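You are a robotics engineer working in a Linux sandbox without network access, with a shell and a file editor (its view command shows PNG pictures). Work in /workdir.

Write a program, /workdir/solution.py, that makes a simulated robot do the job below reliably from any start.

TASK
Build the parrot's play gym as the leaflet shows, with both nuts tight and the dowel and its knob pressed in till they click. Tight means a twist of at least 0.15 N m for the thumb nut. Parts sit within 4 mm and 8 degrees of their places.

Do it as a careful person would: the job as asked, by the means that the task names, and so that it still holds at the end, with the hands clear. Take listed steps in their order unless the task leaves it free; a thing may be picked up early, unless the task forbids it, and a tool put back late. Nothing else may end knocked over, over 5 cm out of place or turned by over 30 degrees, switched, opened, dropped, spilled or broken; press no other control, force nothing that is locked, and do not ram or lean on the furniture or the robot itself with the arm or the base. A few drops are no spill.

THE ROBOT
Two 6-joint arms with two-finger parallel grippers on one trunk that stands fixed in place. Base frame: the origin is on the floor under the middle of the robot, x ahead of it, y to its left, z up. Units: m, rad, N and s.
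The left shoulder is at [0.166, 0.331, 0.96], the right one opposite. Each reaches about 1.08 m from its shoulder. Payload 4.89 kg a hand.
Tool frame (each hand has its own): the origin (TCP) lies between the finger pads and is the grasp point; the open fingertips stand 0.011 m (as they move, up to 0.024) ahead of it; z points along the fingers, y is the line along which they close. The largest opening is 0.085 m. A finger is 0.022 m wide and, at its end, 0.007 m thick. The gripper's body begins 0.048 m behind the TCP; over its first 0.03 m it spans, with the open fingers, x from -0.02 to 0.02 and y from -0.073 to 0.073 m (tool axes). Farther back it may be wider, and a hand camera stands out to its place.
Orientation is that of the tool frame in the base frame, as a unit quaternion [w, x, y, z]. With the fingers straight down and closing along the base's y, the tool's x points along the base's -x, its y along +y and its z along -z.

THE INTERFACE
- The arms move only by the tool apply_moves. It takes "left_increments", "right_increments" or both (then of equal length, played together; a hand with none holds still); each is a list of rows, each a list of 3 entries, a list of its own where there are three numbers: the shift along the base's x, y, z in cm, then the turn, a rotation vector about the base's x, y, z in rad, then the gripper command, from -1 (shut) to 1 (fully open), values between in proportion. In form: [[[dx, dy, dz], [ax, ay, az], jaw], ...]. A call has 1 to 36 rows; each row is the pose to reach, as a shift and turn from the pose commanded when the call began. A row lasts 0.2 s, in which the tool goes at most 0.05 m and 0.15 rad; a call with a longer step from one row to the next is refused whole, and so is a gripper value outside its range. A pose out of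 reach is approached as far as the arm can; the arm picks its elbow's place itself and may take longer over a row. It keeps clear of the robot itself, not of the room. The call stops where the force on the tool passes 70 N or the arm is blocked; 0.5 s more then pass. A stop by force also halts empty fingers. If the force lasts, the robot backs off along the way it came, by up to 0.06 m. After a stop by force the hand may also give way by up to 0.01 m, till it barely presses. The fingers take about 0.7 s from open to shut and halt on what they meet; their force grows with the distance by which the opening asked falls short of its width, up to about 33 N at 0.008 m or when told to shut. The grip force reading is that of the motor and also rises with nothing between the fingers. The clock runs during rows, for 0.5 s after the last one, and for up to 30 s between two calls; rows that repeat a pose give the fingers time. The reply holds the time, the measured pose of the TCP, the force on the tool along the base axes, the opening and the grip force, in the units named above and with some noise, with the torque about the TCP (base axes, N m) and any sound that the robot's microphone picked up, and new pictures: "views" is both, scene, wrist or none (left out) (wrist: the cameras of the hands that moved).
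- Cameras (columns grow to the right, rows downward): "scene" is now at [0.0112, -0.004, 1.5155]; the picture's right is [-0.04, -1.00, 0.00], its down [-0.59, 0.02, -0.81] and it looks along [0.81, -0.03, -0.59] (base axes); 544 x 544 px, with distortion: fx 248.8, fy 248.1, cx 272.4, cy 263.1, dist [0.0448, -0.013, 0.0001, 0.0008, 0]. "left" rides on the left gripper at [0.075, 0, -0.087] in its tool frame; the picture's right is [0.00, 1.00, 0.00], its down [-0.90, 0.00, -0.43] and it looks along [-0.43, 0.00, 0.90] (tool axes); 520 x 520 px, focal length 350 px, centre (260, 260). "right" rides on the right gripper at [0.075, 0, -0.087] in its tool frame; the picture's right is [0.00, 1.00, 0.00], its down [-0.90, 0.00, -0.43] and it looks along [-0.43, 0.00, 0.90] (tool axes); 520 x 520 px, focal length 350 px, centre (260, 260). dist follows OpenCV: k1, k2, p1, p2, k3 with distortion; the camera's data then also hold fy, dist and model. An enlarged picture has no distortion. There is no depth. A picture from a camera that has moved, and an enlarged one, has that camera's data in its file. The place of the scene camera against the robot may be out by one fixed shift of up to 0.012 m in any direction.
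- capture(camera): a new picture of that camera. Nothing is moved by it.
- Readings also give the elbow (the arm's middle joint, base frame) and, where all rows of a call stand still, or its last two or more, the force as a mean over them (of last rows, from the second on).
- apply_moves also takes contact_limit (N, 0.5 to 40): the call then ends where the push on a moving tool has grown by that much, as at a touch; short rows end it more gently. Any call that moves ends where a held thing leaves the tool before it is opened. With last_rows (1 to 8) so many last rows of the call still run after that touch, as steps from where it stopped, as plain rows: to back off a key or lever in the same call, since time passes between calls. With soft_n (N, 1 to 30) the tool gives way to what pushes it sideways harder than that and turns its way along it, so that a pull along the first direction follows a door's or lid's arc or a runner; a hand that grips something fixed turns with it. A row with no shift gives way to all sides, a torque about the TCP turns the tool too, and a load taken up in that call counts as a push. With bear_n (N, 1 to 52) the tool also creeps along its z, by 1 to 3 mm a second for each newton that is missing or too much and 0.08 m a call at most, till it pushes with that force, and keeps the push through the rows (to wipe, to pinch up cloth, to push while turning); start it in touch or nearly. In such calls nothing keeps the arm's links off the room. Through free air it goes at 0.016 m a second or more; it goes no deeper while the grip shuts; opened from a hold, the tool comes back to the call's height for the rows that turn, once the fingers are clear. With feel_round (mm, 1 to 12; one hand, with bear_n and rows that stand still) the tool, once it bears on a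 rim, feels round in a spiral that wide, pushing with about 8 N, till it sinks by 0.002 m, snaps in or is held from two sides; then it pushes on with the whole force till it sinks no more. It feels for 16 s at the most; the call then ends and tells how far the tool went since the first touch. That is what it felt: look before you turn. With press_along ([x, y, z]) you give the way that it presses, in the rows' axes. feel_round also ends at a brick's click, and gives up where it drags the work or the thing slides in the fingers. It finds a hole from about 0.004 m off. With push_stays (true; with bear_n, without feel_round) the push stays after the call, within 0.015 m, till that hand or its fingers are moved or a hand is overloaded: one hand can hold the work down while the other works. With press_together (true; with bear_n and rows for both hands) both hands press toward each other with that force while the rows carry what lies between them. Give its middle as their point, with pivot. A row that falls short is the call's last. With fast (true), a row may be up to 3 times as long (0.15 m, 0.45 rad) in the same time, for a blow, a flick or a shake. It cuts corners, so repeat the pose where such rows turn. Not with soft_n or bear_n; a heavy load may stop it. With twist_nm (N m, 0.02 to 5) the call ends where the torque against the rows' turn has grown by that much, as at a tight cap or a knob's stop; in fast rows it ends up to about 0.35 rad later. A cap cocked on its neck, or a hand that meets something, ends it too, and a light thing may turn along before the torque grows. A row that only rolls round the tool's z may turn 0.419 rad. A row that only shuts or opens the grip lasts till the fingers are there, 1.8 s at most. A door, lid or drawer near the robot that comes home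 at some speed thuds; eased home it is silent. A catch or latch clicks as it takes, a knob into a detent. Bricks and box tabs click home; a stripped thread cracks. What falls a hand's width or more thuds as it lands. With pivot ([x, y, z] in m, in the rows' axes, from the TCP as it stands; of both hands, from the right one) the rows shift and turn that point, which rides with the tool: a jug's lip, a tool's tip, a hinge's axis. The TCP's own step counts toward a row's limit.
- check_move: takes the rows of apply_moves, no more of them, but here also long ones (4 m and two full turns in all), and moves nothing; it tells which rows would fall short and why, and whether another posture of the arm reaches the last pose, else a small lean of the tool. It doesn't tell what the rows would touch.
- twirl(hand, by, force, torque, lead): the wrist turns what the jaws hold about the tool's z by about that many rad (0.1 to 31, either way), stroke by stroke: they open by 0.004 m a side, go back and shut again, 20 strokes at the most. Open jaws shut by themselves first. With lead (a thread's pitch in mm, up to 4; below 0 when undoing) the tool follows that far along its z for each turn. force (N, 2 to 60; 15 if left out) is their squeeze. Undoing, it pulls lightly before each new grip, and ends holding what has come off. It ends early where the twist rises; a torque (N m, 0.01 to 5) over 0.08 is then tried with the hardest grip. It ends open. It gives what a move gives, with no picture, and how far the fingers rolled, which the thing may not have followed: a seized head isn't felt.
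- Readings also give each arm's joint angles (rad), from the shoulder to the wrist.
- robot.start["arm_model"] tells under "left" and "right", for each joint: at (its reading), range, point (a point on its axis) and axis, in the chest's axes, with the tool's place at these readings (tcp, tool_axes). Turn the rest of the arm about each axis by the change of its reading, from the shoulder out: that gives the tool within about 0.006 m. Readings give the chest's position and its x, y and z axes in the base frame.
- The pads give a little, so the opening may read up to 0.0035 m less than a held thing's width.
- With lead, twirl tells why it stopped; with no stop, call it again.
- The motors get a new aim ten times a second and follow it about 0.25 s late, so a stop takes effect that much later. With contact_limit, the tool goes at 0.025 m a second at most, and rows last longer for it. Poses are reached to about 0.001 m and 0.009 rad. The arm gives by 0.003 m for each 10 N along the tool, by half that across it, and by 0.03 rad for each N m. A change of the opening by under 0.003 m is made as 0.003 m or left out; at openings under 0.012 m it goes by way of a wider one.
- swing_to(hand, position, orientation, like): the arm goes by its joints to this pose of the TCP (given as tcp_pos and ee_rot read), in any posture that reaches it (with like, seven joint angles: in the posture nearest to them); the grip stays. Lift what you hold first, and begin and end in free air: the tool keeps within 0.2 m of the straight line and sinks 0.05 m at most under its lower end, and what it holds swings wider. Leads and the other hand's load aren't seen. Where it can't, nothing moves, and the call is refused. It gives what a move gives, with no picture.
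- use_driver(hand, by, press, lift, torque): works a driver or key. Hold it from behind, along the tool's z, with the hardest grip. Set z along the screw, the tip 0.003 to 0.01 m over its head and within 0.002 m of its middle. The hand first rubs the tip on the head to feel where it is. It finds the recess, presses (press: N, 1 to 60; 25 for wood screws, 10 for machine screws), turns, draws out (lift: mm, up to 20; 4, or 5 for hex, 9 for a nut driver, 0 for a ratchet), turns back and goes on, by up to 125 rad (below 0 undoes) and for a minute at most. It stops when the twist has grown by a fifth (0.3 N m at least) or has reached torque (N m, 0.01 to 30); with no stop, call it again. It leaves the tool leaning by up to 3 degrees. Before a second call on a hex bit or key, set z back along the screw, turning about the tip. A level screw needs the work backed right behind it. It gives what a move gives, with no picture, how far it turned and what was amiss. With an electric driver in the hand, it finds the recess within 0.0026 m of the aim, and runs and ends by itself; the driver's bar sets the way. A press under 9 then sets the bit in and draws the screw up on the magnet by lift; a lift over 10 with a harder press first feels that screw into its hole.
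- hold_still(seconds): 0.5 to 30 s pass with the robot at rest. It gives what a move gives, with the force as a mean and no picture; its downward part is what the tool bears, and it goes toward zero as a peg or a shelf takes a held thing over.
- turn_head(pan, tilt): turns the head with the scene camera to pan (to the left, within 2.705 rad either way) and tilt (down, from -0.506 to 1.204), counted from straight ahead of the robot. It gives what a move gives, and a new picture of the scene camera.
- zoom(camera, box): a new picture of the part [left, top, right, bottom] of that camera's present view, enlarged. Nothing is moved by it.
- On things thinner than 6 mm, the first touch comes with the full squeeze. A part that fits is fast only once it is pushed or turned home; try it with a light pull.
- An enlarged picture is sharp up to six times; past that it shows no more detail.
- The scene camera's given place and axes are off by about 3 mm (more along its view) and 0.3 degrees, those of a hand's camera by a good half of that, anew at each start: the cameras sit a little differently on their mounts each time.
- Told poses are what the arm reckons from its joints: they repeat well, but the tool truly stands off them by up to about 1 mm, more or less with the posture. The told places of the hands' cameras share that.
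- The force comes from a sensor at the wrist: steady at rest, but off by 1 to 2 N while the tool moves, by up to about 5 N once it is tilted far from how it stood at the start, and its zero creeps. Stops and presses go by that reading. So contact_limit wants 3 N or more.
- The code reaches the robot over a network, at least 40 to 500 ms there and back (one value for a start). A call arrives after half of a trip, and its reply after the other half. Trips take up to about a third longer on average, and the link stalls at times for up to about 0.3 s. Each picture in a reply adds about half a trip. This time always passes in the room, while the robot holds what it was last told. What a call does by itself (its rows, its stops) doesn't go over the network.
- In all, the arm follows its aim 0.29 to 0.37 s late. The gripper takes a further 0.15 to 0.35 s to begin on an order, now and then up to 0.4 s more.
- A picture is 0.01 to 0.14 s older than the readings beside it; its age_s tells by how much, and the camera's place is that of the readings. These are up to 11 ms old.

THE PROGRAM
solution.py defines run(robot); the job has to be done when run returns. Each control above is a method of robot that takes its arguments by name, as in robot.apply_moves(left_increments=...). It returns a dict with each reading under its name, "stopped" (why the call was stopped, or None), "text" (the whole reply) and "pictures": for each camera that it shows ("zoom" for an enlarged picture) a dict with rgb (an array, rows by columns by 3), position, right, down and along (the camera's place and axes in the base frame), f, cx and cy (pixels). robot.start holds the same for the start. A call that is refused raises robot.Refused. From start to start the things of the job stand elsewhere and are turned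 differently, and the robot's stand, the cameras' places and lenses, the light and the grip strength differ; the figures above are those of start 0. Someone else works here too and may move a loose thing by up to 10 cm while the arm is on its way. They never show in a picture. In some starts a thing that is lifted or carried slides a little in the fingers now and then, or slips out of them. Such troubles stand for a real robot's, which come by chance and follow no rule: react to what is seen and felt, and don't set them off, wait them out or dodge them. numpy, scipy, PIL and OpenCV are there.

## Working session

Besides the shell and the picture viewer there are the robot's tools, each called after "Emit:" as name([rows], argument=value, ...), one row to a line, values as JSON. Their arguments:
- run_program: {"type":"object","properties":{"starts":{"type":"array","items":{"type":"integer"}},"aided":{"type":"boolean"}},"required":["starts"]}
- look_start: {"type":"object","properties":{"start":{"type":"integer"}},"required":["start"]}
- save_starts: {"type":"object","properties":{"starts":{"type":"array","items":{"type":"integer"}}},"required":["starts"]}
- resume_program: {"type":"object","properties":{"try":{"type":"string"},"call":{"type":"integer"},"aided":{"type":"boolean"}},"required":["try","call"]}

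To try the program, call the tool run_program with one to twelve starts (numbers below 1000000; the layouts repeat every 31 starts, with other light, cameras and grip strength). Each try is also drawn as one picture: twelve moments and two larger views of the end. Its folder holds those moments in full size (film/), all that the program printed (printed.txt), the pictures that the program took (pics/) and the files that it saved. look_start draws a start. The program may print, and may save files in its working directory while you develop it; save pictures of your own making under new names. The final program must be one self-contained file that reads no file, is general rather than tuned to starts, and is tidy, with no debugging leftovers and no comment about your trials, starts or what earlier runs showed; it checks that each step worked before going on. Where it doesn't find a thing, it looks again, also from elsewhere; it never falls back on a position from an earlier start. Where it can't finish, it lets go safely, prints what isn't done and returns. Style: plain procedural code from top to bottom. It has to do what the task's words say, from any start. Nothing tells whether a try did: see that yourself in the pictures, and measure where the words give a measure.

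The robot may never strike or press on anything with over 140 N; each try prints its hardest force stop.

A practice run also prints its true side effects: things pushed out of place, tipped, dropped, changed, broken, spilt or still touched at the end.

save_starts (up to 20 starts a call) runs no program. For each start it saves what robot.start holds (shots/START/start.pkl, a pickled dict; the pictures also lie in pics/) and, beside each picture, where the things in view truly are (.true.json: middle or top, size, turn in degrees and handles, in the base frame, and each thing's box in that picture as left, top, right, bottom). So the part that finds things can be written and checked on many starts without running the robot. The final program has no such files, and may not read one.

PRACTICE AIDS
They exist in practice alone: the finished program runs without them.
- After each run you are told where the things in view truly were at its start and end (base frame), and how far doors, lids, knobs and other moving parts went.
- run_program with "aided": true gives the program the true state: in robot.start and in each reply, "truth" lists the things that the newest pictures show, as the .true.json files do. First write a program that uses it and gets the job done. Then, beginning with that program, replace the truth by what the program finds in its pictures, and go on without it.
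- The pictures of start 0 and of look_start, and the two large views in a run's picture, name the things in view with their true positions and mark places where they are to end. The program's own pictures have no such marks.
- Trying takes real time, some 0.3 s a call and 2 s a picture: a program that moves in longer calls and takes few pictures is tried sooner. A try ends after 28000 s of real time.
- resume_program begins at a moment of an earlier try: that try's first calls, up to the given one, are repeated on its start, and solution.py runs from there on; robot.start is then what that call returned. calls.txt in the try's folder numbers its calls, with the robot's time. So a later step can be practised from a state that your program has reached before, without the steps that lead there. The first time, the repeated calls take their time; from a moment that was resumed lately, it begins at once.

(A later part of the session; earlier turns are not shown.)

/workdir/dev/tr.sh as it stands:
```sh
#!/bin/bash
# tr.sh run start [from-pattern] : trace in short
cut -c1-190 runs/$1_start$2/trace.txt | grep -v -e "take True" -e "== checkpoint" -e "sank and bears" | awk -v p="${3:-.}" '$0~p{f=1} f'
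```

```bash
cd /workdir; dev/tr.sh 027 52 "plan left ladder side" | grep -v -e " stock" | cut -c1-175 | head -100
```

```text
[121 344s] plan left ladder side left c1.0 t10 a-3 undr s0.723 -> t10 a-8 undr s0.661  grip [ 7.  0. 82.] (5s)
[123 361s]  sight left ladder side True d(-0.3 -0.1 0.0 | 0.0 0.0 0.0) ERR(0.8 -0.2 -0.3 t0)
[128 374s] DROP left ladder side row 7 of 12 (805 256 869 y-8 l0)
[129 376s] MISHAP in play the left ladder side has slipped out of the fingers
[135 394s]  confirm scene ['(892 256 771 y170 l90)', '(917 281 771 y115 l90)'] -> (897 255 771 y172 l90) 0.52 flat ['0.52', '0.34']
[137 408s]  confirm scene ['(892 378 826 y-3 l0)'] -> (895 384 826 y-4 l0) 0.59 flat ['0.59']
[139 415s]  confirm scene ['(889 460 767 y87 l90)', '(875 460 767 y177 l90)'] -> (875 460 767 y177 l90) 0.39 flat ['0.34', '0.39']
[139 415s]  locate left ladder side True (895 384 826 y-4 l0) None ERR(-21.4 -5.3 11.7 t0)
[139 415s] plan DRAG left ladder side (895 384 826 y-4 l0) None 3s
[139 415s] plan left ladder side left c2.6 t0 a0 undr s0.710 -> t0 a0 undr s0.671  grip [-23.   0.  56.] (4s)
[141 430s]  sight left ladder side False d(0.0 0.0 0.0 | 0.0 0.0 0.0) ERR(-21.4 -5.3 11.7 t0)
[141 430s] MISHAP in take the left ladder side is not where it was
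[147 448s]  confirm scene ['(855 389 826 y-157 l0)'] -> (855 389 826 y-157 l0) 0.35 flat ['0.35']
[149 456s]  confirm scene ['(892 256 771 y171 l90)', '(881 255 771 y-4 l90)'] -> (892 256 771 y171 l90) 0.45 flat ['0.45', '0.34']
[151 465s]  confirm scene ['(875 460 767 y177 l90)', '(887 457 767 y177 l90)'] -> (909 449 759 y177 l90) 0.49 flat ['0.46', '0.45']
[155 492s]  confirm left ['(929 458 767 y-3 l90)', '(927 445 767 y-93 l90)', '(940 445 767 y-92 l90)'] -> (928 456 767 y-3 l90) 0.59 flat ['0.59', '0.44', '0.47']
[157 504s]  confirm left ['(900 387 826 y172 l0)', '(894 384 826 y-4 l0)'] -> (902 388 851 y-2 l3) 0.57 flat ['0.22', '0.51']
[159 511s]  confirm left ['(903 267 771 y91 l90)', '(901 265 771 y83 l90)'] -> (903 273 780 y89 l93) 0.82 flat ['0.38', '0.40']
[159 511s]  locate left ladder side True (903 273 780 y89 l93) None ERR(0.8 0.1 -0.8 t93)
[159 511s] plan left ladder side None
[159 511s] plan SHIFT left ladder side left c7.8 t20 a96 undr s0.762 -> t50 a-60 undr s0.622 STAGE(720.9 -248.5 745.7 y-60.0 l90.0) grip [-65.  20.  20.] (1s)
[161 525s]  sight left ladder side True d(-0.3 0.5 0.0 | 0.0 -0.0 1.0) ERR(0.6 1.5 -0.8 t93)
[167 544s]  in hand 0.42 0.30 0.50 0.34 d(-1.9 3.2 4.5 | -3.0 -1.8 -1.1) ERR(-0.2 3.3 0.5 t89)
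[169 548s]  in hand 0.44 0.36 0.56 0.14 d(2.7 -5.1 13.5 | -11.8 -7.9 0.3) ERR(3.8 -3.8 -0.6 t91)
[171 552s]  in hand 0.25 0.22 0.31 0.08 d(-1.0 0.0 12.8 | -13.5 -7.4 -0.4) ERR(0.8 -3.5 -3.2 t86)
[172 557s]   STOP stopped in row 5 (left hand): the held thing left the tool; the commanded pose is now the measured one
[172 557s] MISHAP in play the left ladder side has slipped out of the fingers
[173 558s]   STOP stopped in row 3 (left hand): the held thing left the tool; the commanded pose is now the measured one
[173 558s] MISHAP in glide the left arm was stopped: stopped in row 3 (left hand): the held thing left the tool; the commanded pose is now the measured one
[173 558s] MISHAP in fetch the left ladder side is nowhere to be seen
[179 583s]  confirm scene ['(911 345 805 y-159 l0)'] -> (916 346 805 y-159 l0) 0.41 flat ['0.41']
[181 593s]  confirm scene ['(893 378 826 y-3 l0)'] -> (900 385 826 y-3 l0) 0.69 flat ['0.69']
[181 593s]  locate left ladder side True (900 385 826 y-3 l0) None ERR(-16.3 -4.4 11.7 t0)
[181 593s] plan left ladder side left c5.2 t50 a-3 undr s0.598 -> t50 a-8 undr s0.556  grip [22.  0. 98.] (6s)
[183 607s]  sight left ladder side False d(0.0 0.0 0.0 | 0.0 0.0 0.0) ERR(-16.3 -4.4 11.7 t0)
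[183 607s] MISHAP in take the left ladder side is not where it was
[189 628s]  confirm scene ['(893 341 805 y-159 l0)'] -> (893 341 805 y-159 l0) 0.39 flat ['0.39']
[191 635s]  confirm scene ['(888 460 767 y87 l90)', '(875 460 767 y177 l90)'] -> (876 465 767 y177 l90) 0.47 flat ['0.35', '0.47']
[193 644s]  confirm scene ['(857 384 826 y-162 l0)'] -> (881 394 828 y177 l9) 0.43 flat ['0.29']
[197 665s]  confirm left ['(927 445 767 y-93 l90)', '(928 441 767 y-3 l90)'] -> (928 444 767 y-94 l90) 0.47 flat ['0.47', '0.42']
[199 674s]  confirm left ['(882 230 771 y82 l90)', '(895 228 771 y169 l90)'] -> (868 232 762 y81 l91) 0.31 flat ['0.14', '0.18']
[201 683s]  confirm left ['(900 385 826 y-3 l0)', '(899 383 826 y171 l0)'] -> (902 389 832 y-19 l1) 0.38 flat ['0.33', '0.20']
[205 698s]  confirm left ['(925 466 767 y87 l90)', '(925 465 767 y-3 l90)'] -> (922 462 768 y-5 l85) 0.44 flat ['0.28', '0.42']
[207 709s]  confirm left ['(953 427 826 y120 l0)'] -> (953 426 826 y120 l0) 0.30 flat ['0.30']
[211 727s]  confirm left ['(919 440 814 y-6 l0)'] -> (919 440 814 y-6 l0) 0.35 flat ['0.35']
[213 737s]  confirm left ['(900 398 826 y167 l0)', '(900 384 826 y-3 l0)'] -> (896 405 825 y149 l23) 0.29 flat ['0.28', '0.29']
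[215 744s]  confirm left ['(906 463 767 y177 l90)', '(906 462 767 y177 l90)'] -> (908 461 758 y177 l90) 0.42 flat ['0.22', '0.26']
[220 770s]  confirm left ['(938 88 830 y-98 l0)'] -> (938 88 830 y-97 l0) 0.16 flat ['0.16']
[222 776s]  confirm left ['(881 98 771 y-8 l90)', '(881 101 771 y-8 l90)'] -> (881 97 771 y-8 l90) 0.28 flat ['0.28', '0.10']
[224 784s]  confirm left ['(872 40 771 y-8 l90)', '(874 51 771 y-8 l90)'] -> (872 39 771 y-7 l90) 0.30 flat ['0.30', '0.24']
[228 801s]  confirm left ['(904 395 767 y-93 l90)', '(903 397 767 y177 l90)'] -> (906 397 767 y177 l90) 0.47 flat ['0.31', '0.47']
[230 811s]  confirm left ['(908 185 830 y82 l0)'] -> (909 186 830 y83 l0) 0.34 flat ['0.34']
[232 817s]  confirm left ['(819 175 771 y172 l90)'] -> (823 180 771 y172 l90) 0.20 flat ['0.20']
[240 852s]  confirm left ['(903 473 767 y87 l90)', '(902 470 767 y177 l90)'] -> (903 472 767 y87 l90) 0.44 flat ['0.44', '0.27']
[242 864s]  confirm left ['(845 488 826 y87 l0)'] -> (851 481 826 y87 l0) 0.40 flat ['0.40']
[247 888s]  confirm left ['(802 32 771 y172 l90)', '(802 32 771 y-8 l90)'] -> (802 32 771 y-8 l90) 0.29 flat ['0.18', '0.29']
[249 897s]  confirm left ['(764 70 830 y-104 l0)'] -> (764 69 830 y-103 l0) 0.33 flat ['0.33']
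[254 915s]  confirm right ['(680 -259 746 y-68 l90)', '(677 -257 746 y-64 l90)'] -> (687 -264 764 y-65 l91) 0.82 flat ['0.28', '0.17']
[254 915s]  locate left ladder side True (687 -264 764 y-65 l91) None ERR(-1.2 0.5 -0.3 t90)
[254 915s] plan left ladder side right c7.3 t43 a7 undr s0.343 -> t50 a-150 over s0.754 STAGE(675.0 -275.0 751.7 y-60.0 l0.0) grip [ 48.  -2. 117.] (2s)
[256 926s]  sight left ladder side True d(0.5 0.3 0.0 | -0.0 -0.0 0.0) ERR(-0.7 0.8 -0.3 t90)
[262 941s]  in hand 0.68 0.79 d(-0.3 -0.2 -2.1 | -0.0 0.0 -0.0) ERR(-0.2 -0.5 -1.7 t1)
[264 944s]  in hand 0.86 0.79 d(-0.0 -0.0 -0.0 | -0.0 0.0 -0.0) ERR(-0.2 0.3 -2.3 t0)
[265 948s]  lower short -1.9 dF [-0.4  0.4  1.9] stopped
[267 952s] plan left ladder side left c0.9 t10 a-60 undr s0.763 -> t10 a-8 undr s0.632  grip [-19.   0.  60.] (0s)
[270 961s]  sight left ladder side True d(0.5 -0.8 0.0 | 0.0 0.0 -0.2) ERR(0.5 -0.8 -0.3 t0)
[276 976s]  in hand 0.85 0.79 d(-0.3 1.1 0.0 | 0.0 -0.0 -0.0) ERR(0.1 -0.3 -0.1 t0)
[278 980s]  in hand 0.88 0.82 d(0.4 -0.0 -0.0 | 0.0 -0.0 -0.0) ERR(1.1 -0.5 -0.0 t0)
[279 984s]  lower short 8.9 dF [-0.8 -0.1 -0.1] stopped
[280 986s]  bear 10 {} d(0.1 0.5 -10.3 | -0.0 -0.2 0.0) F[-0.7  0.1  7. ] T[ 0.05 -0.08  0.  ] o12.0 short -1.3
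[284 991s]  inspect left ladder side True 0.90 (rival 0.79) d(0.4 0.0 -1.3 | -0.0 -0.4 -0.1) ERR(1.0 -0.5 0.7 t0)
[288 996s] plan right ladder side left c1.1 t20 a-3 undr s0.649 -> t20 a-8 undr s0.599  grip [-22.   0.  59.] (1s)
[290 1003s]  sight right ladder side True d(-0.3 0.4 0.0 | 0.0 0.0 0.2) ERR(0.5 -0.7 -0.3 t0)
[295 1018s]   text: heard: thud
[295 1018s] DROP right ladder side row 11 of 14 (829 178 858 y-8 l0)
[298 1022s]  in hand 0.71 0.64 d(-0.1 0.1 0.0 | -0.0 -0.0 -0.0) ERR(37.3 -5.5 28.1 t0)
[301 1026s]  in hand 0.77 0.67 d(-2.0 0.3 0.0 | 0.0 0.0 0.0) ERR(35.4 -5.3 28.3 t1)
[304 1030s]  in hand 0.75 0.73 d(-0.1 -0.0 0.0 | -0.0 0.0 0.0) ERR(35.8 -5.9 27.5 t2)
[307 1035s]  in hand 0.76 0.73 d(0.1 -0.0 0.0 | -0.0 0.0 0.0) ERR(35.7 -5.8 26.8 t2)
[310 1040s]  in hand 0.76 0.72 d(0.5 -0.0 0.0 | 0.0 0.0 -0.0) ERR(36.6 -5.5 26.3 t3)
[310 1040s] MISHAP in line_up the right ladder side cannot be lined up
[316 1055s]  in hand 0.78 0.61 d(-3.5 0.4 -0.0 | -0.0 -0.0 0.0) ERR(33.2 -5.6 26.2 t3)
[319 1059s]  in hand 0.81 0.73 d(1.9 -0.3 -0.0 | 0.0 -0.0 -0.0) ERR(35.3 -6.1 25.2 t5)
[322 1064s]  in hand 0.85 0.71 d(0.2 -0.0 0.0 | 0.0 0.0 -0.0) ERR(36.2 -6.1 25.2 t6)
[325 1068s]  in hand 0.70 0.72 d(-0.2 0.0 1.5 | 0.0 -0.0 -0.0) ERR(36.0 -5.5 26.2 t7)
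[328 1073s]  in hand 0.83 0.68 d(0.2 -0.0 0.0 | 0.0 0.0 -0.0) ERR(35.7 -5.7 25.3 t7)
[328 1073s] MISHAP in line_up the right ladder side cannot be lined up
[332 1082s] plan SHIFT right ladder side None
[335 1093s]   text: heard: thud
[342 1116s]  confirm scene ['(866 340 826 y-159 l0)'] -> (865 339 826 y-158 l0) 0.45 flat ['0.45']
[344 1122s]  confirm scene ['(871 393 767 y177 l90)', '(885 391 767 y-93 l90)', '(883 382 767 y177 l90)'] -> (905 395 757 y-93 l89) 0.50 flat ['0.40', '0.45', '0.43']
[346 1134s]  confirm scene ['(933 356 826 y-159 l0)'] -> (933 356 826 y-158 l0) 0.41 flat ['0.41']
[350 1147s]  confirm left ['(918 442 826 y-3 l0)'] -> (919 444 826 y-3 l0) 0.47 flat ['0.47']
[352 1157s]  confirm left ['(925 396 767 y-3 l90)', '(924 395 767 y-93 l90)'] -> (925 396 767 y-3 l90) 0.45 flat ['0.45', '0.41']
[354 1167s]  confirm left ['(881 226 771 y82 l90)', '(881 226 771 y82 l90)'] -> (873 243 819 y83 l81) 0.32 flat ['0.22', '0.16']
[360 1193s]  confirm right ['(793 42 771 y82 l90)', '(789 45 771 y-98 l90)'] -> (792 49 771 y-98 l90) 0.31 flat ['0.24', '0.31']
[362 1201s]  confirm right ['(808 33 830 y-112 l0)'] -> (808 34 830 y-111 l0) 0.26 flat ['0.26']
[366 1216s]  confirm left ['(872 40 771 y-8 l90)', '(873 50 771 y-8 l90)'] -> (872 40 771 y-8 l90) 0.38 flat ['0.38', '0.33']
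[368 1224s]  confirm left ['(881 72 830 y68 l0)'] -> (881 72 830 y68 l0) 0.28 flat ['0.28']
[372 1243s]  confirm left ['(930 442 767 y-3 l90)', '(930 464 767 y87 l90)', '(931 463 767 y-3 l90)'] -> (930 464 767 y87 l90) 0.42 flat ['0.22', '0.42', '0.30']
```

```bash
cd /workdir; ls; wc -l src/*; cat dev/cfg.json; ls runs | tail -20; df -h /workdir | tail -1
```

```text
dev
pics
runs
shots
solution.py
src
start0
    44 src/00_head.py
   174 src/10_geometry.py
    94 src/20_parts.py
    73 src/25_kit.py
   186 src/30_vision.py
   297 src/40_motion.py
   199 src/50_finding.py
   194 src/60_survey.py
   312 src/70_planning.py
   290 src/75_looking.py
   190 src/80_handling.py
   214 src/85_fitting.py
   154 src/90_job.py
  2421 total
{"forcedrag":true,"drop":{"post":0.6,"side":1,"rung":0.4,"dowel":1},"skip":["perch","left nut","right nut"],"until":"blue block","seed":1}
025_start36
025_start37
025_start38
025_start39
026_start33
026_start34
026_start35
026_start40
026_start41
026_start42
026_start43
026_start45
026_start47
026_start48
026_start49
026_start50
027_start51
027_start52
027_start53
027_start54
/dev/vda        252G   24G   58G  30% /
```

```bash
cd /workdir; cat src/50_finding.py src/75_looking.py
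```

```text
# ---------------------------------------------------------------- taking pictures

TINTS = {"table": (0, 0), "wood": (0.37, -0.17), "red": (1.1, 0.07), "yellow": (0.33, -0.66), "green": (-0.3, -0.35),
         "blue": (-0.16, 0.62), "purple": (0.52, 0.68), "orange": (0.76, -0.45),
         "grey": (0.19, 0.12)}       # log(red / green) and log(blue / green), less those of the table top


def told_pose(picture):
    axes = np.c_[picture["right"], picture["down"], picture["along"]]
    return pose(picture["position"], Rotation.from_matrix(axes).as_rotvec())


def as_view(camera, picture):
    view = dict(camera=camera, rgb=picture["rgb"], f=picture["f"], told=told_pose(picture), before=[],
                centre=np.array([picture["cx"], picture["cy"]]) - 0.5)
    view["T"] = view["told"] @ JOB["correction"][camera]
    if camera in HANDS:
        view["tool"] = view["told"] @ inverse(JOB["mount"][camera])
        pads, body = hand_shapes(in_mm(reading(camera, "opening")), False)
        view["before"] = [(pads, view["tool"], 1.2 * MM), (body, view["tool"], 1.5 * MM)]
    return view


def lens(camera, T=None):
    """The camera's whole view, without a picture; for a hand's camera, as from the tool pose T."""
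    picture = JOB["lens"][camera]
    view = as_view(camera, picture)
    if camera in HANDS:
        T = tool(camera) if T is None else T
        view.update(T=T @ JOB["mount"][camera] @ JOB["correction"][camera],
                    before=[(shape, T, grow) for shape, _, grow in view["before"]])
    return view


def look(camera, points=None, margin=0.012):
    """A picture of these points, enlarged as far as they allow."""
    whole = lens(camera)
    size = whole["rgb"].shape[0]
    if points is None:
        return as_view(camera, call("capture", camera=camera)["pictures"][camera])
    pixels, depth = project(whole, points)
    pad = margin * whole["f"] / np.median(depth)
    low, high = np.clip(pixels.min(0) - pad, 0, size), np.clip(pixels.max(0) + pad, 0, size)
    width = int(np.clip((high - low).max(), size / 5.5, size - 2))
    left, top = np.clip((low + high - width) / 2, 0, size - width).astype(int).tolist()
    return as_view(camera, call("zoom", camera=camera, box=[left, top, left + width, top + width])["pictures"]["zoom"])


def viewpoint(hand, target, distance, yaw, pitch):
    """The tool pose from which the hand's camera has the target just clear of the fingers."""
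    T = pointing((0, 0, 0), yaw, pitch)
    return shifted(T, target - apply(T @ JOB["mount"][hand], distance * unit([0, -0.12, 1])))


def tints(view):
    """The index into TINTS of each pixel, and its brightness against the table's."""
    if "tints" not in view:
        logs = np.log(blurred(view, 0.7)[0] + 4)
        values = np.dstack([logs[..., 0] - logs[..., 1], logs[..., 2] - logs[..., 1], logs.max(2)])
        green = (values[..., 0] < -0.08) & (values[..., 0] > -0.4) & (values[..., 1] < 0.03) & (values[..., 1] > -0.3)
        if green.mean() > 0.12 or view["camera"] not in JOB["table tint"]:
            JOB["table tint"][view["camera"]] = np.median(values[green], 0) if green.any() else [-0.2, -0.13, 4.55]
        values -= JOB["table tint"][view["camera"]]
        apart = np.stack([np.hypot(values[..., 0] - a, values[..., 1] - b) for a, b in TINTS.values()])
        view["tints"], view["off tint"] = (apart.argmin(0), values[..., 2]), apart.min(0)
    return view["tints"]


def painted(view, colour, within=9.0):
    """Which pixels have this colour."""
    index, light = tints(view)
    mask = index == list(TINTS).index("grey" if colour in ("white", "steel") else colour)
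    mask &= view["off tint"] < within
    if colour == "white":
        return mask & (light > 0.3)
    return mask & (light > -0.75) if colour == "steel" else mask


def silhouette(view, shape, T):
    mask = np.zeros(view["rgb"].shape[:2], np.uint8)
    for corners in shape["corners"]:
        pixels, depth = project(view, apply(T, corners))
        if depth.min() > 0.02:
            cv2.fillConvexPoly(mask, cv2.convexHull(np.round(pixels).astype(np.int32)), 1)
    return mask > 0


def colour_share(view, thing, T, others):
    """How much of the thing is in sight at this pose, and how much of that has its colour."""
    points = apply(T, 0.85 * thing["shape"]["skin"] + 0.15 * thing["shape"]["cores"])
    points = points[::1 + len(points) // 300]
    seen = in_sight(view, points, others)
    if not seen.any():
        return 0.0, 0.0
    u, v = np.round(project(view, points[seen])[0]).astype(int).T
    return seen.mean(), painted(view, thing["colour"])[v, u].mean()


# ---------------------------------------------------------------- finding things

def resting(thing, upright_only=False):
    """The ways in which the thing can lie on a level at the origin, with the turn that repeats each."""
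    ways = []
    for T, period in KINDS[thing["kind"]]["rests"][:1 if upright_only else None]:
        cloud = apply(T, thing["shape"]["cloud"])
        ways.append((shifted(T, [*-(cloud.min(0) + cloud.max(0))[:2] / 2, -cloud[:, 2].min()]), period))
    return ways


def from_cup_holes(points):
    """How far these places lie from the middle of the nearer hole for a cup."""
    on_base = apply(inverse(THINGS["base"]["T"]), points)
    return np.linalg.norm(on_base[..., None, :2] - np.array(CUP_HOLES) * MM, axis=-1).min(-1)


def level_under(points):
    """The height of the table, of the board that lies on it, or of a hole for a cup, at these places."""
    level = np.full(np.shape(points)[:-1], JOB["table"])
    for board in map(THINGS.get, BOARDS):
        if board["T"] is not None:
            high = shapes()[board["kind"]]["high"]
            over = (np.abs(apply(inverse(board["T"]), points)[..., :2]) < high[:2]).all(-1)
            sunk = board["kind"] == "base" and from_cup_holes(points) < 0.015
            level = np.where(over, JOB["table"] + high[2] - sunk * CUP_DEPTH * MM, level)
    return level


def level_moves(thing, T):
    """The moves on a level that change how the thing looks."""
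    return MOVES[:2] if len(KINDS[thing["kind"]]["turns"]) == ROUND and abs(T[2, 2]) > 0.996 else FLAT_MOVES


def likeness(name, T, view, moves=None, trust=None):
    """Fit the thing from this pose; returns the pose and how well the picture bears it out (0 to 1)."""
    thing, others = THINGS[name], solids([name])
    others = [solid for solid in others if solid[0]["size"] > 0.06
              or np.linalg.norm(apply(solid[1], solid[0]["middle"]) - apply(T, thing["shape"]["middle"])) > 0.012]
    T, share, count = refine(thing["shape"], T, [view], level_moves(thing, T) if moves is None else moves, others, trust)
    in_view, coloured = colour_share(view, thing, T, others)
    if count < 15 or in_view < 0.2:
        return T, 0.0
    return T, share * min(1.0, coloured / KINDS[thing["kind"]]["tinted"]) * min(1.0, 0.6 + in_view)


def fit_near(name, T, view):
    """The likeliest pose on the level within a few millimetres of T, the nearer the likelier, and its likeness."""
    shape, moves = THINGS[name]["shape"], level_moves(THINGS[name], T)
    starts = [T] + search(shape, [T], view, moves, (0.006, 0.006, 0.003), MM, solids([name]))
    return max((likeness(name, start, view) for start in starts), key=lambda fit: fit[1] - 12 * farthest(shape, fit[0], T))


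def patches(view, name):
    """The largest patches of pixels that have the thing's colour and that nothing else accounts for."""
    thing = THINGS[name]
    mask = painted(view, thing["colour"])
    for other_name, known in THINGS.items():
        alike = known["colour"] == thing["colour"] or known["kind"] in ("leaflet", "cup", "nut")
        if other_name != name and known["T"] is not None and alike:
            covered = cv2.dilate(silhouette(view, known["shape"], known["T"]).astype(np.uint8), np.ones((7, 7))) > 0
            if thing["last"] is not None and other_name in BOARDS:
                covered &= ~view.get("changed", covered)
            mask = mask & ~covered
    mask = cv2.morphologyEx(mask.astype(np.uint8), cv2.MORPH_OPEN, np.ones((3, 3)))
    _, labels, stats, _ = cv2.connectedComponentsWithStats(cv2.morphologyEx(mask, cv2.MORPH_CLOSE, np.ones((5, 5))))
    return [np.argwhere(labels == label)[:, ::-1] for label in 1 + np.argsort(-stats[1:, 4])[:8]]


def find_in(view, name):
    """Search the whole view for a thing; returns the likeliest pose and its likeness for each patch and way to rest."""
    thing, others, found = THINGS[name], solids([name]), []
    shape = thing["shape"]
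    for pixels in patches(view, name):
        level = level_under(on_level(view, pixels.mean(0), JOB["table"] + 0.025))
        for rest, period in resting(thing, thing["last"] is None):
            spots = on_level(view, pixels, level + apply(rest, shape["middle"])[2])
            middle = (spots.min(0) + spots.max(0)) / 2
            scale = view["f"] / project(view, middle)[1]
            if not on_table(middle) or len(pixels) < 0.12 * KINDS[thing["kind"]]["area"] * (scale * MM) ** 2:
                continue
            extent = np.ptp(spots, axis=0)[:2] / 2
            spans = np.minimum(np.abs(extent.max() - shape["size"]) + 0.15 * shape["size"] + 0.008, 0.2) * np.ones(2)
            step = float(np.clip(shape["size"] / 25, 1.5 * MM, 4 * MM))
            yaws = np.arange(0, period, np.degrees(2 * step / shape["size"])) if period else [0]
            guesses = [pose([*middle[:2], level]) @ spin(Z, yaw) @ rest for yaw in yaws]
            fits = [likeness(name, refine(shape, T, [view], FLAT_MOVES, others, reaches=(2 * step / MM, step / MM))[0], view)
                    for T in search(shape, guesses, view, MOVES[:2], spans, step, others)]
            found += [likeliest(fits)]
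    return found


def likeliest(fits):
    """The best of some (pose, likeness) pairs."""
    return max(fits, key=lambda fit: fit[1], default=(None, 0.0))


def on_table(point, margin=0.0):
    return cv2.pointPolygonTest(JOB["table outline"], (float(point[0]), float(point[1])), True) > margin


# ---------------------------------------------------------------- looking again

def sight(view, name):
    """Measure a thing anew about where it is believed to stand; False if it isn't there."""
    thing = THINGS[name]
    T, score = fit_near(name, thing["T"], view)
    if score < FOUND or farthest(thing["shape"], T, thing["T"]) > 0.004 and score < SURE:
        return False
    if thing["on"] == "rack":
        settle("rack", shifted(THINGS["rack"]["T"], (T - thing["T"])[:3, 3]))
    thing["T"] = T
    return True


def vantage(hand, points, suits):
    """Tool poses from which the hand's camera has the points in sight, along a line that suits; best first."""
    others, found, target = solids(), [], (points.min(0) + points.max(0)) / 2
    distance = 0.2 + 0.7 * np.linalg.norm(points - target, axis=1).max()
    for yaw, pitch, farther in itertools.product(range(-180, 180, 30), (-45, -25, 0, 20, 45), (0, 0.1)):
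        T = viewpoint(hand, target, distance + farther, yaw, pitch)
        view = lens(hand, T)
        cost = pose_costs(hand, T, 0.0) + abs(pitch + 25) / 25 + 10 * farther
        if cost < np.inf and suits(unit(target - view["T"][:3, 3])):
            found.append((cost + 12 * (1 - in_sight(view, points[::1 + len(points) // 40], others).mean()), T))
    return (T for _, T in sorted(found, key=lambda pair: pair[0])
            if hand_room(hand, T, FULL_OPENING, others, 0.025) >= 0.025)


def look_at(points, suits=np.any):
    """A hand's picture of some points, or None if neither hand can get one."""
    for hand in sorted(HANDS, key=lambda hand: (hand == "left") != (points[:, 1].mean() > 0)):
        for T in itertools.islice(vantage(hand, points, suits), 3) if held_by(hand) is None else ():
            park(other(hand))
            if route(hand, T):
                travel(hand, T)
                return look(hand, points, 0.06)
    return None


def look_round():
    """The head's pictures of the table with both arms out of the way, marked where they differ from the kept ones."""
    for hand in HANDS:
        park(hand)
    tiles = list(table_tiles())
    for view, before in zip(tiles, JOB["tiles"]):
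        change = np.log((blurred(view, 1)[0] + 6) / (blurred(before, 1)[0] + 6))
        changed = (np.abs(change - np.median(change, (0, 1))).max(2) > 0.09).astype(np.uint8)
        changed = cv2.morphologyEx(changed, cv2.MORPH_OPEN, np.ones((2, 2)))
        view["changed"] = cv2.morphologyEx(changed, cv2.MORPH_CLOSE, np.ones((13, 13))) > 0
    return tiles


def hidden_places(name):
    """Places on the table to search from above: first the last known one, then what the head can't see."""
    low, high = JOB["table outline"].min(0) + 0.05, JOB["table outline"].max(0) - 0.05
    spots = box(np.arange(low[0], min(high[0], 1.16), 0.02), np.arange(low[1], high[1], 0.02), [0])
    spots[:, 2] = level_under(spots) + 0.012
    others = solids([name])
    spots = spots[[all(near_depth(shape, T, spot[None], MM) > 0 for shape, T, _ in others) for spot in spots]]
    worth = np.where(in_sight(lens("scene"), spots, others), 0.03, 1.0)
    if THINGS[name]["last"] is not None:
        worth *= 1 + 20 * np.exp(-np.linalg.norm(spots[:, :2] - THINGS[name]["last"][:2, 3], axis=1) / 0.08)
    near = np.linalg.norm(spots[:, None, :2] - spots[:, :2], axis=2) < 0.11
    for _ in range(14):
        best = (near @ worth).argmax()
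        yield spots[near[best]]
        worth[near[best]] *= 0.01


def usual_places(name):
    """Where a lost part may be without lying loose: where it was, at its seat or in the rack."""
    thing = THINGS[name]
    if thing["last"] is None:
        return []
    period = KINDS[thing["kind"]]["rests"][0][1] if "dowel" in thing["mates"] else 0
    return ([thing["last"]] + [seat_pose(name, thing["stop"]) @ spin(Z, yaw) for yaw in np.arange(0, period or 1, 15)]
            + ([rack_pose(name)] if name in RACK_PLACES else []))


def confirm(name, guesses, first):
    """Check poses found in one view against a second view; the two together tell how high and how tipped it lies."""
    shape, others = THINGS[name]["shape"], solids([name])
    middle = apply(guesses[0], shape["middle"])
    ray = unit(middle - first["T"][:3, 3])
    second = look_at(apply(guesses[0], shape["skin"]), lambda sight_line: sight_line @ ray < 0.85)
    if second is None:
        return None, 0.0

    def level_fit(guess):
        T, score = fit_near(name, guess, second)
        U, first_score = fit_near(name, T, first)
        allowed = 0.004 if first["camera"] == "scene" else 0.002
        return T, np.sqrt(score * first_score) + 0.07 - 40 * max(0.0, farthest(shape, T, U) - allowed)

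    def free_fit(guess):
        T = refine(shape, guess, [first, second], MOVES, others, reaches=(5, 3, 2, 1.2, 0.7))[0]
        scores = [likeness(name, T, view, MOVES, [0.3 * MM] * 3 + [0.002] * 3)[1] for view in (first, second)]
        return T, np.sqrt(np.prod(scores)) * (apply(T, shape["cloud"])[:, 2].min() > JOB["table"] - 0.003)

    if shape["size"] < 0.02:                         # which way round a small part lies is hard to tell from afar
        guesses = guesses + [turned(T, np.pi * Z, apply(T, shape["middle"])) for T in guesses if 45 < lean(T) < 135]
    fits = [level_fit(T) for T in guesses]
    for T in guesses:
        length = T[:3, (shape["high"] - shape["low"]).argmax()]
        across = unit(np.cross(ray, length))
        tipped = [turned(turned(T, length * roll, middle), across * tip, middle)
                  for tip in np.arange(-0.7, 0.7, 0.005 / shape["size"]) for roll in (0, -0.35, 0.35)]
        shifts, spans = np.c_[[ray, length, across], np.zeros((3, 3))], (0.06, 0.2 * shape["size"], 0.003)
        fits += [free_fit(U) for U in search(shape, tipped, second, shifts, spans, 2 * MM, others, 4)]
    return likeliest(fits)


def locate(name, tiles):
    """Search for a part in the head's pictures, then from above with the hands' cameras; False if it isn't found."""
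    thing = THINGS[name]
    thing.update(last=thing["last"] if thing["T"] is None else thing["T"], T=None, on=None, done=False, doubt=False,
                 sought=True)
    middle = thing["shape"]["middle"]
    for views in itertools.chain([tiles], ([look_at(place)] for place in hidden_places(name))):
        finds = [(*fit, view) for view in views if view
                 for fit in find_in(view, name) + [likeness(name, T, view) for T in usual_places(name)]]
        finds = [find for find in finds if find[1] > 0.5 * FOUND and from_shoulders(apply(find[0], middle)) < 1.1]
        fits = []
        while finds and len(fits) < 3 and likeliest(fits)[1] < SURE:
            finds.sort(key=lambda find: -find[1])
            best, _, view = finds[0]
            close = [np.linalg.norm(apply(T, middle) - apply(best, middle)) < 0.04 for T, _, _ in finds]
            fits.append(confirm(name, [find[0] for find, near in zip(finds, close) if near and find[2] is view][:3], view))
            finds = [find for find, near in zip(finds, close) if not near]
        T, score = likeliest(fits)
        if score > FOUND + 0.1:
            racked = name in RACK_PLACES and lean(T) < 5 and np.linalg.norm((T - rack_pose(name))[:3, 3]) < 0.008
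            thing.update(T=T, sought=False, on="rack" if racked else "base" if over_seat(name, T) else None)
            return True
    return False


def locate_board(name):
    """Find the base or the rack again, with all that stands on it, within a shove of where it was."""
    board = THINGS[name]
    riders = [part for part in ORDER if THINGS[part]["on"] == name and not THINGS[part]["hand"]]
    shape = loaded(name, {part: inverse(board["T"]) @ THINGS[part]["T"] for part in riders})
    view, others = look("scene", apply(board["T"], shape["cloud"]), 0.12), solids([name, *riders])
    shoves = np.arange(-0.1, 0.11, 0.05)
    guesses = [shifted(board["T"] @ spin(Z, yaw), shove) for yaw in range(-35, 36, 7) for shove in box(shoves, shoves, [0])]
    starts = search(shape, guesses, view, FLAT_MOVES, (0.026, 0.026, shape["size"] / 16), 3 * MM, others, 8)
    T, share = likeliest([refine(shape, T, [view], FLAT_MOVES, others, reaches=(5, 3, 2, 1.2, 0.7))[:2] for T in starts])
    if share < 0.5 and (riders or name == "base"):
        raise Mishap(f"the {name} is not to be seen")
    if share >= 0.5 and farthest(shape, T, board["T"]) > 0.005:
        settle(name, T)
    board["doubt"] = False


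def has_moved(name, tiles):
    """Whether the head's pictures have changed where the thing stood, and no longer show it there."""
    thing = THINGS[name]
    view, pixels = max(((view, outline(thing["shape"], thing["T"], view, solids([name]))["pixels"]) for view in tiles),
                       key=lambda pair: len(pair[1]))
    if len(pixels) < 15 or view["changed"][tuple(pixels.astype(int).T[::-1])].mean() < 0.3:
        return False
    T, score = fit_near(name, thing["T"], view)
    return score < (SURE if name in BOARDS else FOUND) or farthest(thing["shape"], T, thing["T"]) > 0.008


def knocked_out(name, tiles):
    """Whether a part that was built in is plainly seen lying elsewhere."""
    if THINGS[name]["kind"] not in ("rung", "cup") or not has_moved(name, tiles):
        return False
    T, score = likeliest([fit for view in tiles for fit in find_in(view, name)])
    return score > SURE and np.linalg.norm((T - THINGS[name]["T"])[:2, 3]) > 0.04


def take_stock(keep=False):
    """Look round, and find anew whatever is missing, in doubt or no longer where it was; may keep the pictures."""
    tiles = look_round()
    for name in BOARDS:
        if THINGS[name]["doubt"] or has_moved(name, tiles):
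            locate_board(name)
    for name in ORDER:
        thing = THINGS[name]
        if thing["done"]:
            thing["doubt"] = knocked_out(name, tiles)
        elif thing["T"] is not None and not (thing["hand"] or thing["on"] or thing["doubt"]):
            thing["doubt"] = has_moved(name, tiles)
    for name in ORDER:
        if THINGS[name]["doubt"] or THINGS[name]["T"] is None and not THINGS[name]["sought"]:
            locate(name, tiles)
    if keep:
        JOB["tiles"] = tiles


# ---------------------------------------------------------------- measuring at the seat

def fit_in_hand(view, name):
    """See how the part sits between the pads: as it was taken, slid, swung round as well, or the other way up."""
    thing, others = THINGS[name], solids()
    shape, start, closing, tcp = thing["shape"], view["tool"] @ thing["in_hand"], view["tool"][:3, 1], view["tool"][:3, 3]
    up = unit(Z - closing * closing[2])
    moves = np.kron(np.eye(2), [np.cross(closing, up), up, closing])[[0, 1, 5, 2, 3, 4]]

    def best_fit(guesses, trust, doubt, expected=start):
        fits = [(start, 0.0)]
        for T, share, count in (refine(shape, guess, [view], moves, others, trust) for guess in guesses):
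            shift = apply(T @ inverse(expected), tcp) - tcp
            aside, rise = np.linalg.norm(shift - up * (shift @ up)), max(0.0, shift @ up)
            fits.append((T, share * count / (count + 5) - doubt - 20 * aside - 30 * rise))
        return likeliest(fits)

    near = [start] + search(shape, [start], view, moves[[0, 3]], (0.003, 0.0015), 0.5 * MM, others)
    slid = [shifted(start, -up * drop) for drop in (-0.004, -0.002, *np.arange(0.002, 0.032, 0.0025))]
    fits = [best_fit(near, (1.2 * MM, 0.2 * MM, 0.003, 0.7 * MM, 0.003, 0.003), 0.0),
            best_fit(slid, (0.7 * MM, 2 * MM, 0.002, 0.7 * MM, 0.003, 0.003), 0.06)]
    for expected in (start, turned(start, np.pi * closing, apply(start, shape["middle"]))):
        if likeliest(fits)[1] < SURE:
            swung = [turned(shifted(expected, -up * drop), closing * angle, tcp)
                     for drop in np.arange(0, 0.03, 0.007) for angle in np.radians(np.arange(-45, 46, 3))]
            fits.append(best_fit(search(shape, swung, view, moves[:2], (0.006, 0.004), MM, others, 8),
                                 (4 * MM, 4 * MM, 0.05, 0.7 * MM, 0.02, 0.02), 0.15 + 0.05 * (expected is not start), expected))
    T = likeliest(fits)[0]
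    thing.update(T=T, in_hand=inverse(view["tool"]) @ T)


def fit_base(view, held=()):
    """Measure the base anew, as far as the view shows enough of it; False if it isn't where it was."""
    base, others = THINGS["base"], solids(["base"]) + list(held)
    shape, start, trust = base["shape"], base["T"], (0.4 * MM, 0.4 * MM, 0.002)
    guesses = [start] + search(shape, [start], view, FLAT_MOVES, (0.009, 0.009, 0.004), 1.5 * MM, others)
    fits = [refine(shape, start, [view], FLAT_MOVES, others, trust, (4, 2.5, 1.5, 0.8, 0.5), guess) for guess in guesses]
    T, share, count = max(fits, key=lambda fit: fit[1] - 10 * farthest(shape, fit[0], start))
    base["doubt"] = count >= 60 and share <= 0.5 and refine(shape, T, [view], FLAT_MOVES, others, trust, [4])[1] < 0.75
    if count >= 60 and share > 0.5:
        settle("base", T)
    return not base["doubt"]


def fit_mate(view, name, held=()):
    """Measure how a built-in part stands and leans; the view's own error in height is fitted along and left out."""
    thing, others = THINGS[name], solids([name]) + list(held)
    shape, start = thing["shape"], thing["T"]
    lever = start[:3, 3] - apply(start, shape["middle"])
    moves = np.r_[[np.r_[np.cross(lever, axis), axis] / np.linalg.norm(lever) for axis in (X, Y)], MOVES[:3]]
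    guesses = [start] + search(shape, [start], view, moves[:2], (0.004, 0.004), 0.5 * MM, others)
    fits = [refine(shape, start, [view], moves, others, np.array([0.5, 0.5, 0.5, 0.5, 0.3]) * MM, (2, 1.5, 1, 0.7, 0.5), guess)
            for guess in guesses]
    T, share, count = max(fits, key=lambda fit: fit[1] - 20 * farthest(shape, fit[0], start))
    if count >= 20 and share > 0.4:
        thing["T"] = shifted(T, Z * (start - T)[2, 3])


def see_top(name):
    """Measure the leaning dowel from two sides, or its knob from above; returns how far the top stands off its place."""
    thing = THINGS[name]
    points, top = apply(thing["T"], thing["shape"]["skin"]), thing["shape"]["high"] * Z
    if name == "dowel":
        views = [look_at(points, lambda ray: abs(ray @ way) < 0.3 and ray[2] > -0.8) for way in (Y, X)]
        for view in filter(None, views * 2):
            fit_base(view)
            fit_mate(view, name)
    else:
        view = look_at(points, lambda ray: ray[2] < -0.9)
        if view and fit_base(view):
            sight(view, name)
    return (apply(thing["T"], top) - apply(THINGS["base"]["T"] @ thing["seat"], top)) * [1, 1, 0]


def over_seat(name, T):
    """Whether the part, at this pose, is at its seat or on the way into it."""
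    offset = (T - seat_pose(name))[:3, 3]
    return lean(T) < 10 and np.linalg.norm(offset[:2]) < 0.012 and offset[2] < THINGS[name]["entry"] + 0.004


def inspect(view, name):
    """Measure how a part sits at its seat; True if it is home, False if it is askew or isn't there."""
    thing = THINGS[name]
    fit_base(view)
    for mate in thing["mates"]:
        fit_mate(view, mate)
    seat, trust = seat_pose(name), (0.7 * MM, 0.7 * MM, 2 * MM, 0.02, 0.02, 0.03)
    guesses = [shifted(seat, Z * height) for height in np.arange(0, thing["entry"] + 0.006, 0.003)]
    fits = [likeness(name, T, view, MOVES, trust) for T in guesses + [T for T in [thing["T"]] if T is not None]]
    T, score = max(fits, key=lambda fit: fit[1] + 0.05 * (fit is fits[0]))
    if score < FOUND:
        thing.update(last=seat, T=None, on=None)
        return False
    home = abs(T[2, 3] - seat[2, 3]) < 2.8 * MM and np.linalg.norm(turn_between(T, seat)) < np.radians(6)
    thing.update(T=seat if home else T, on="base")
    return home
```

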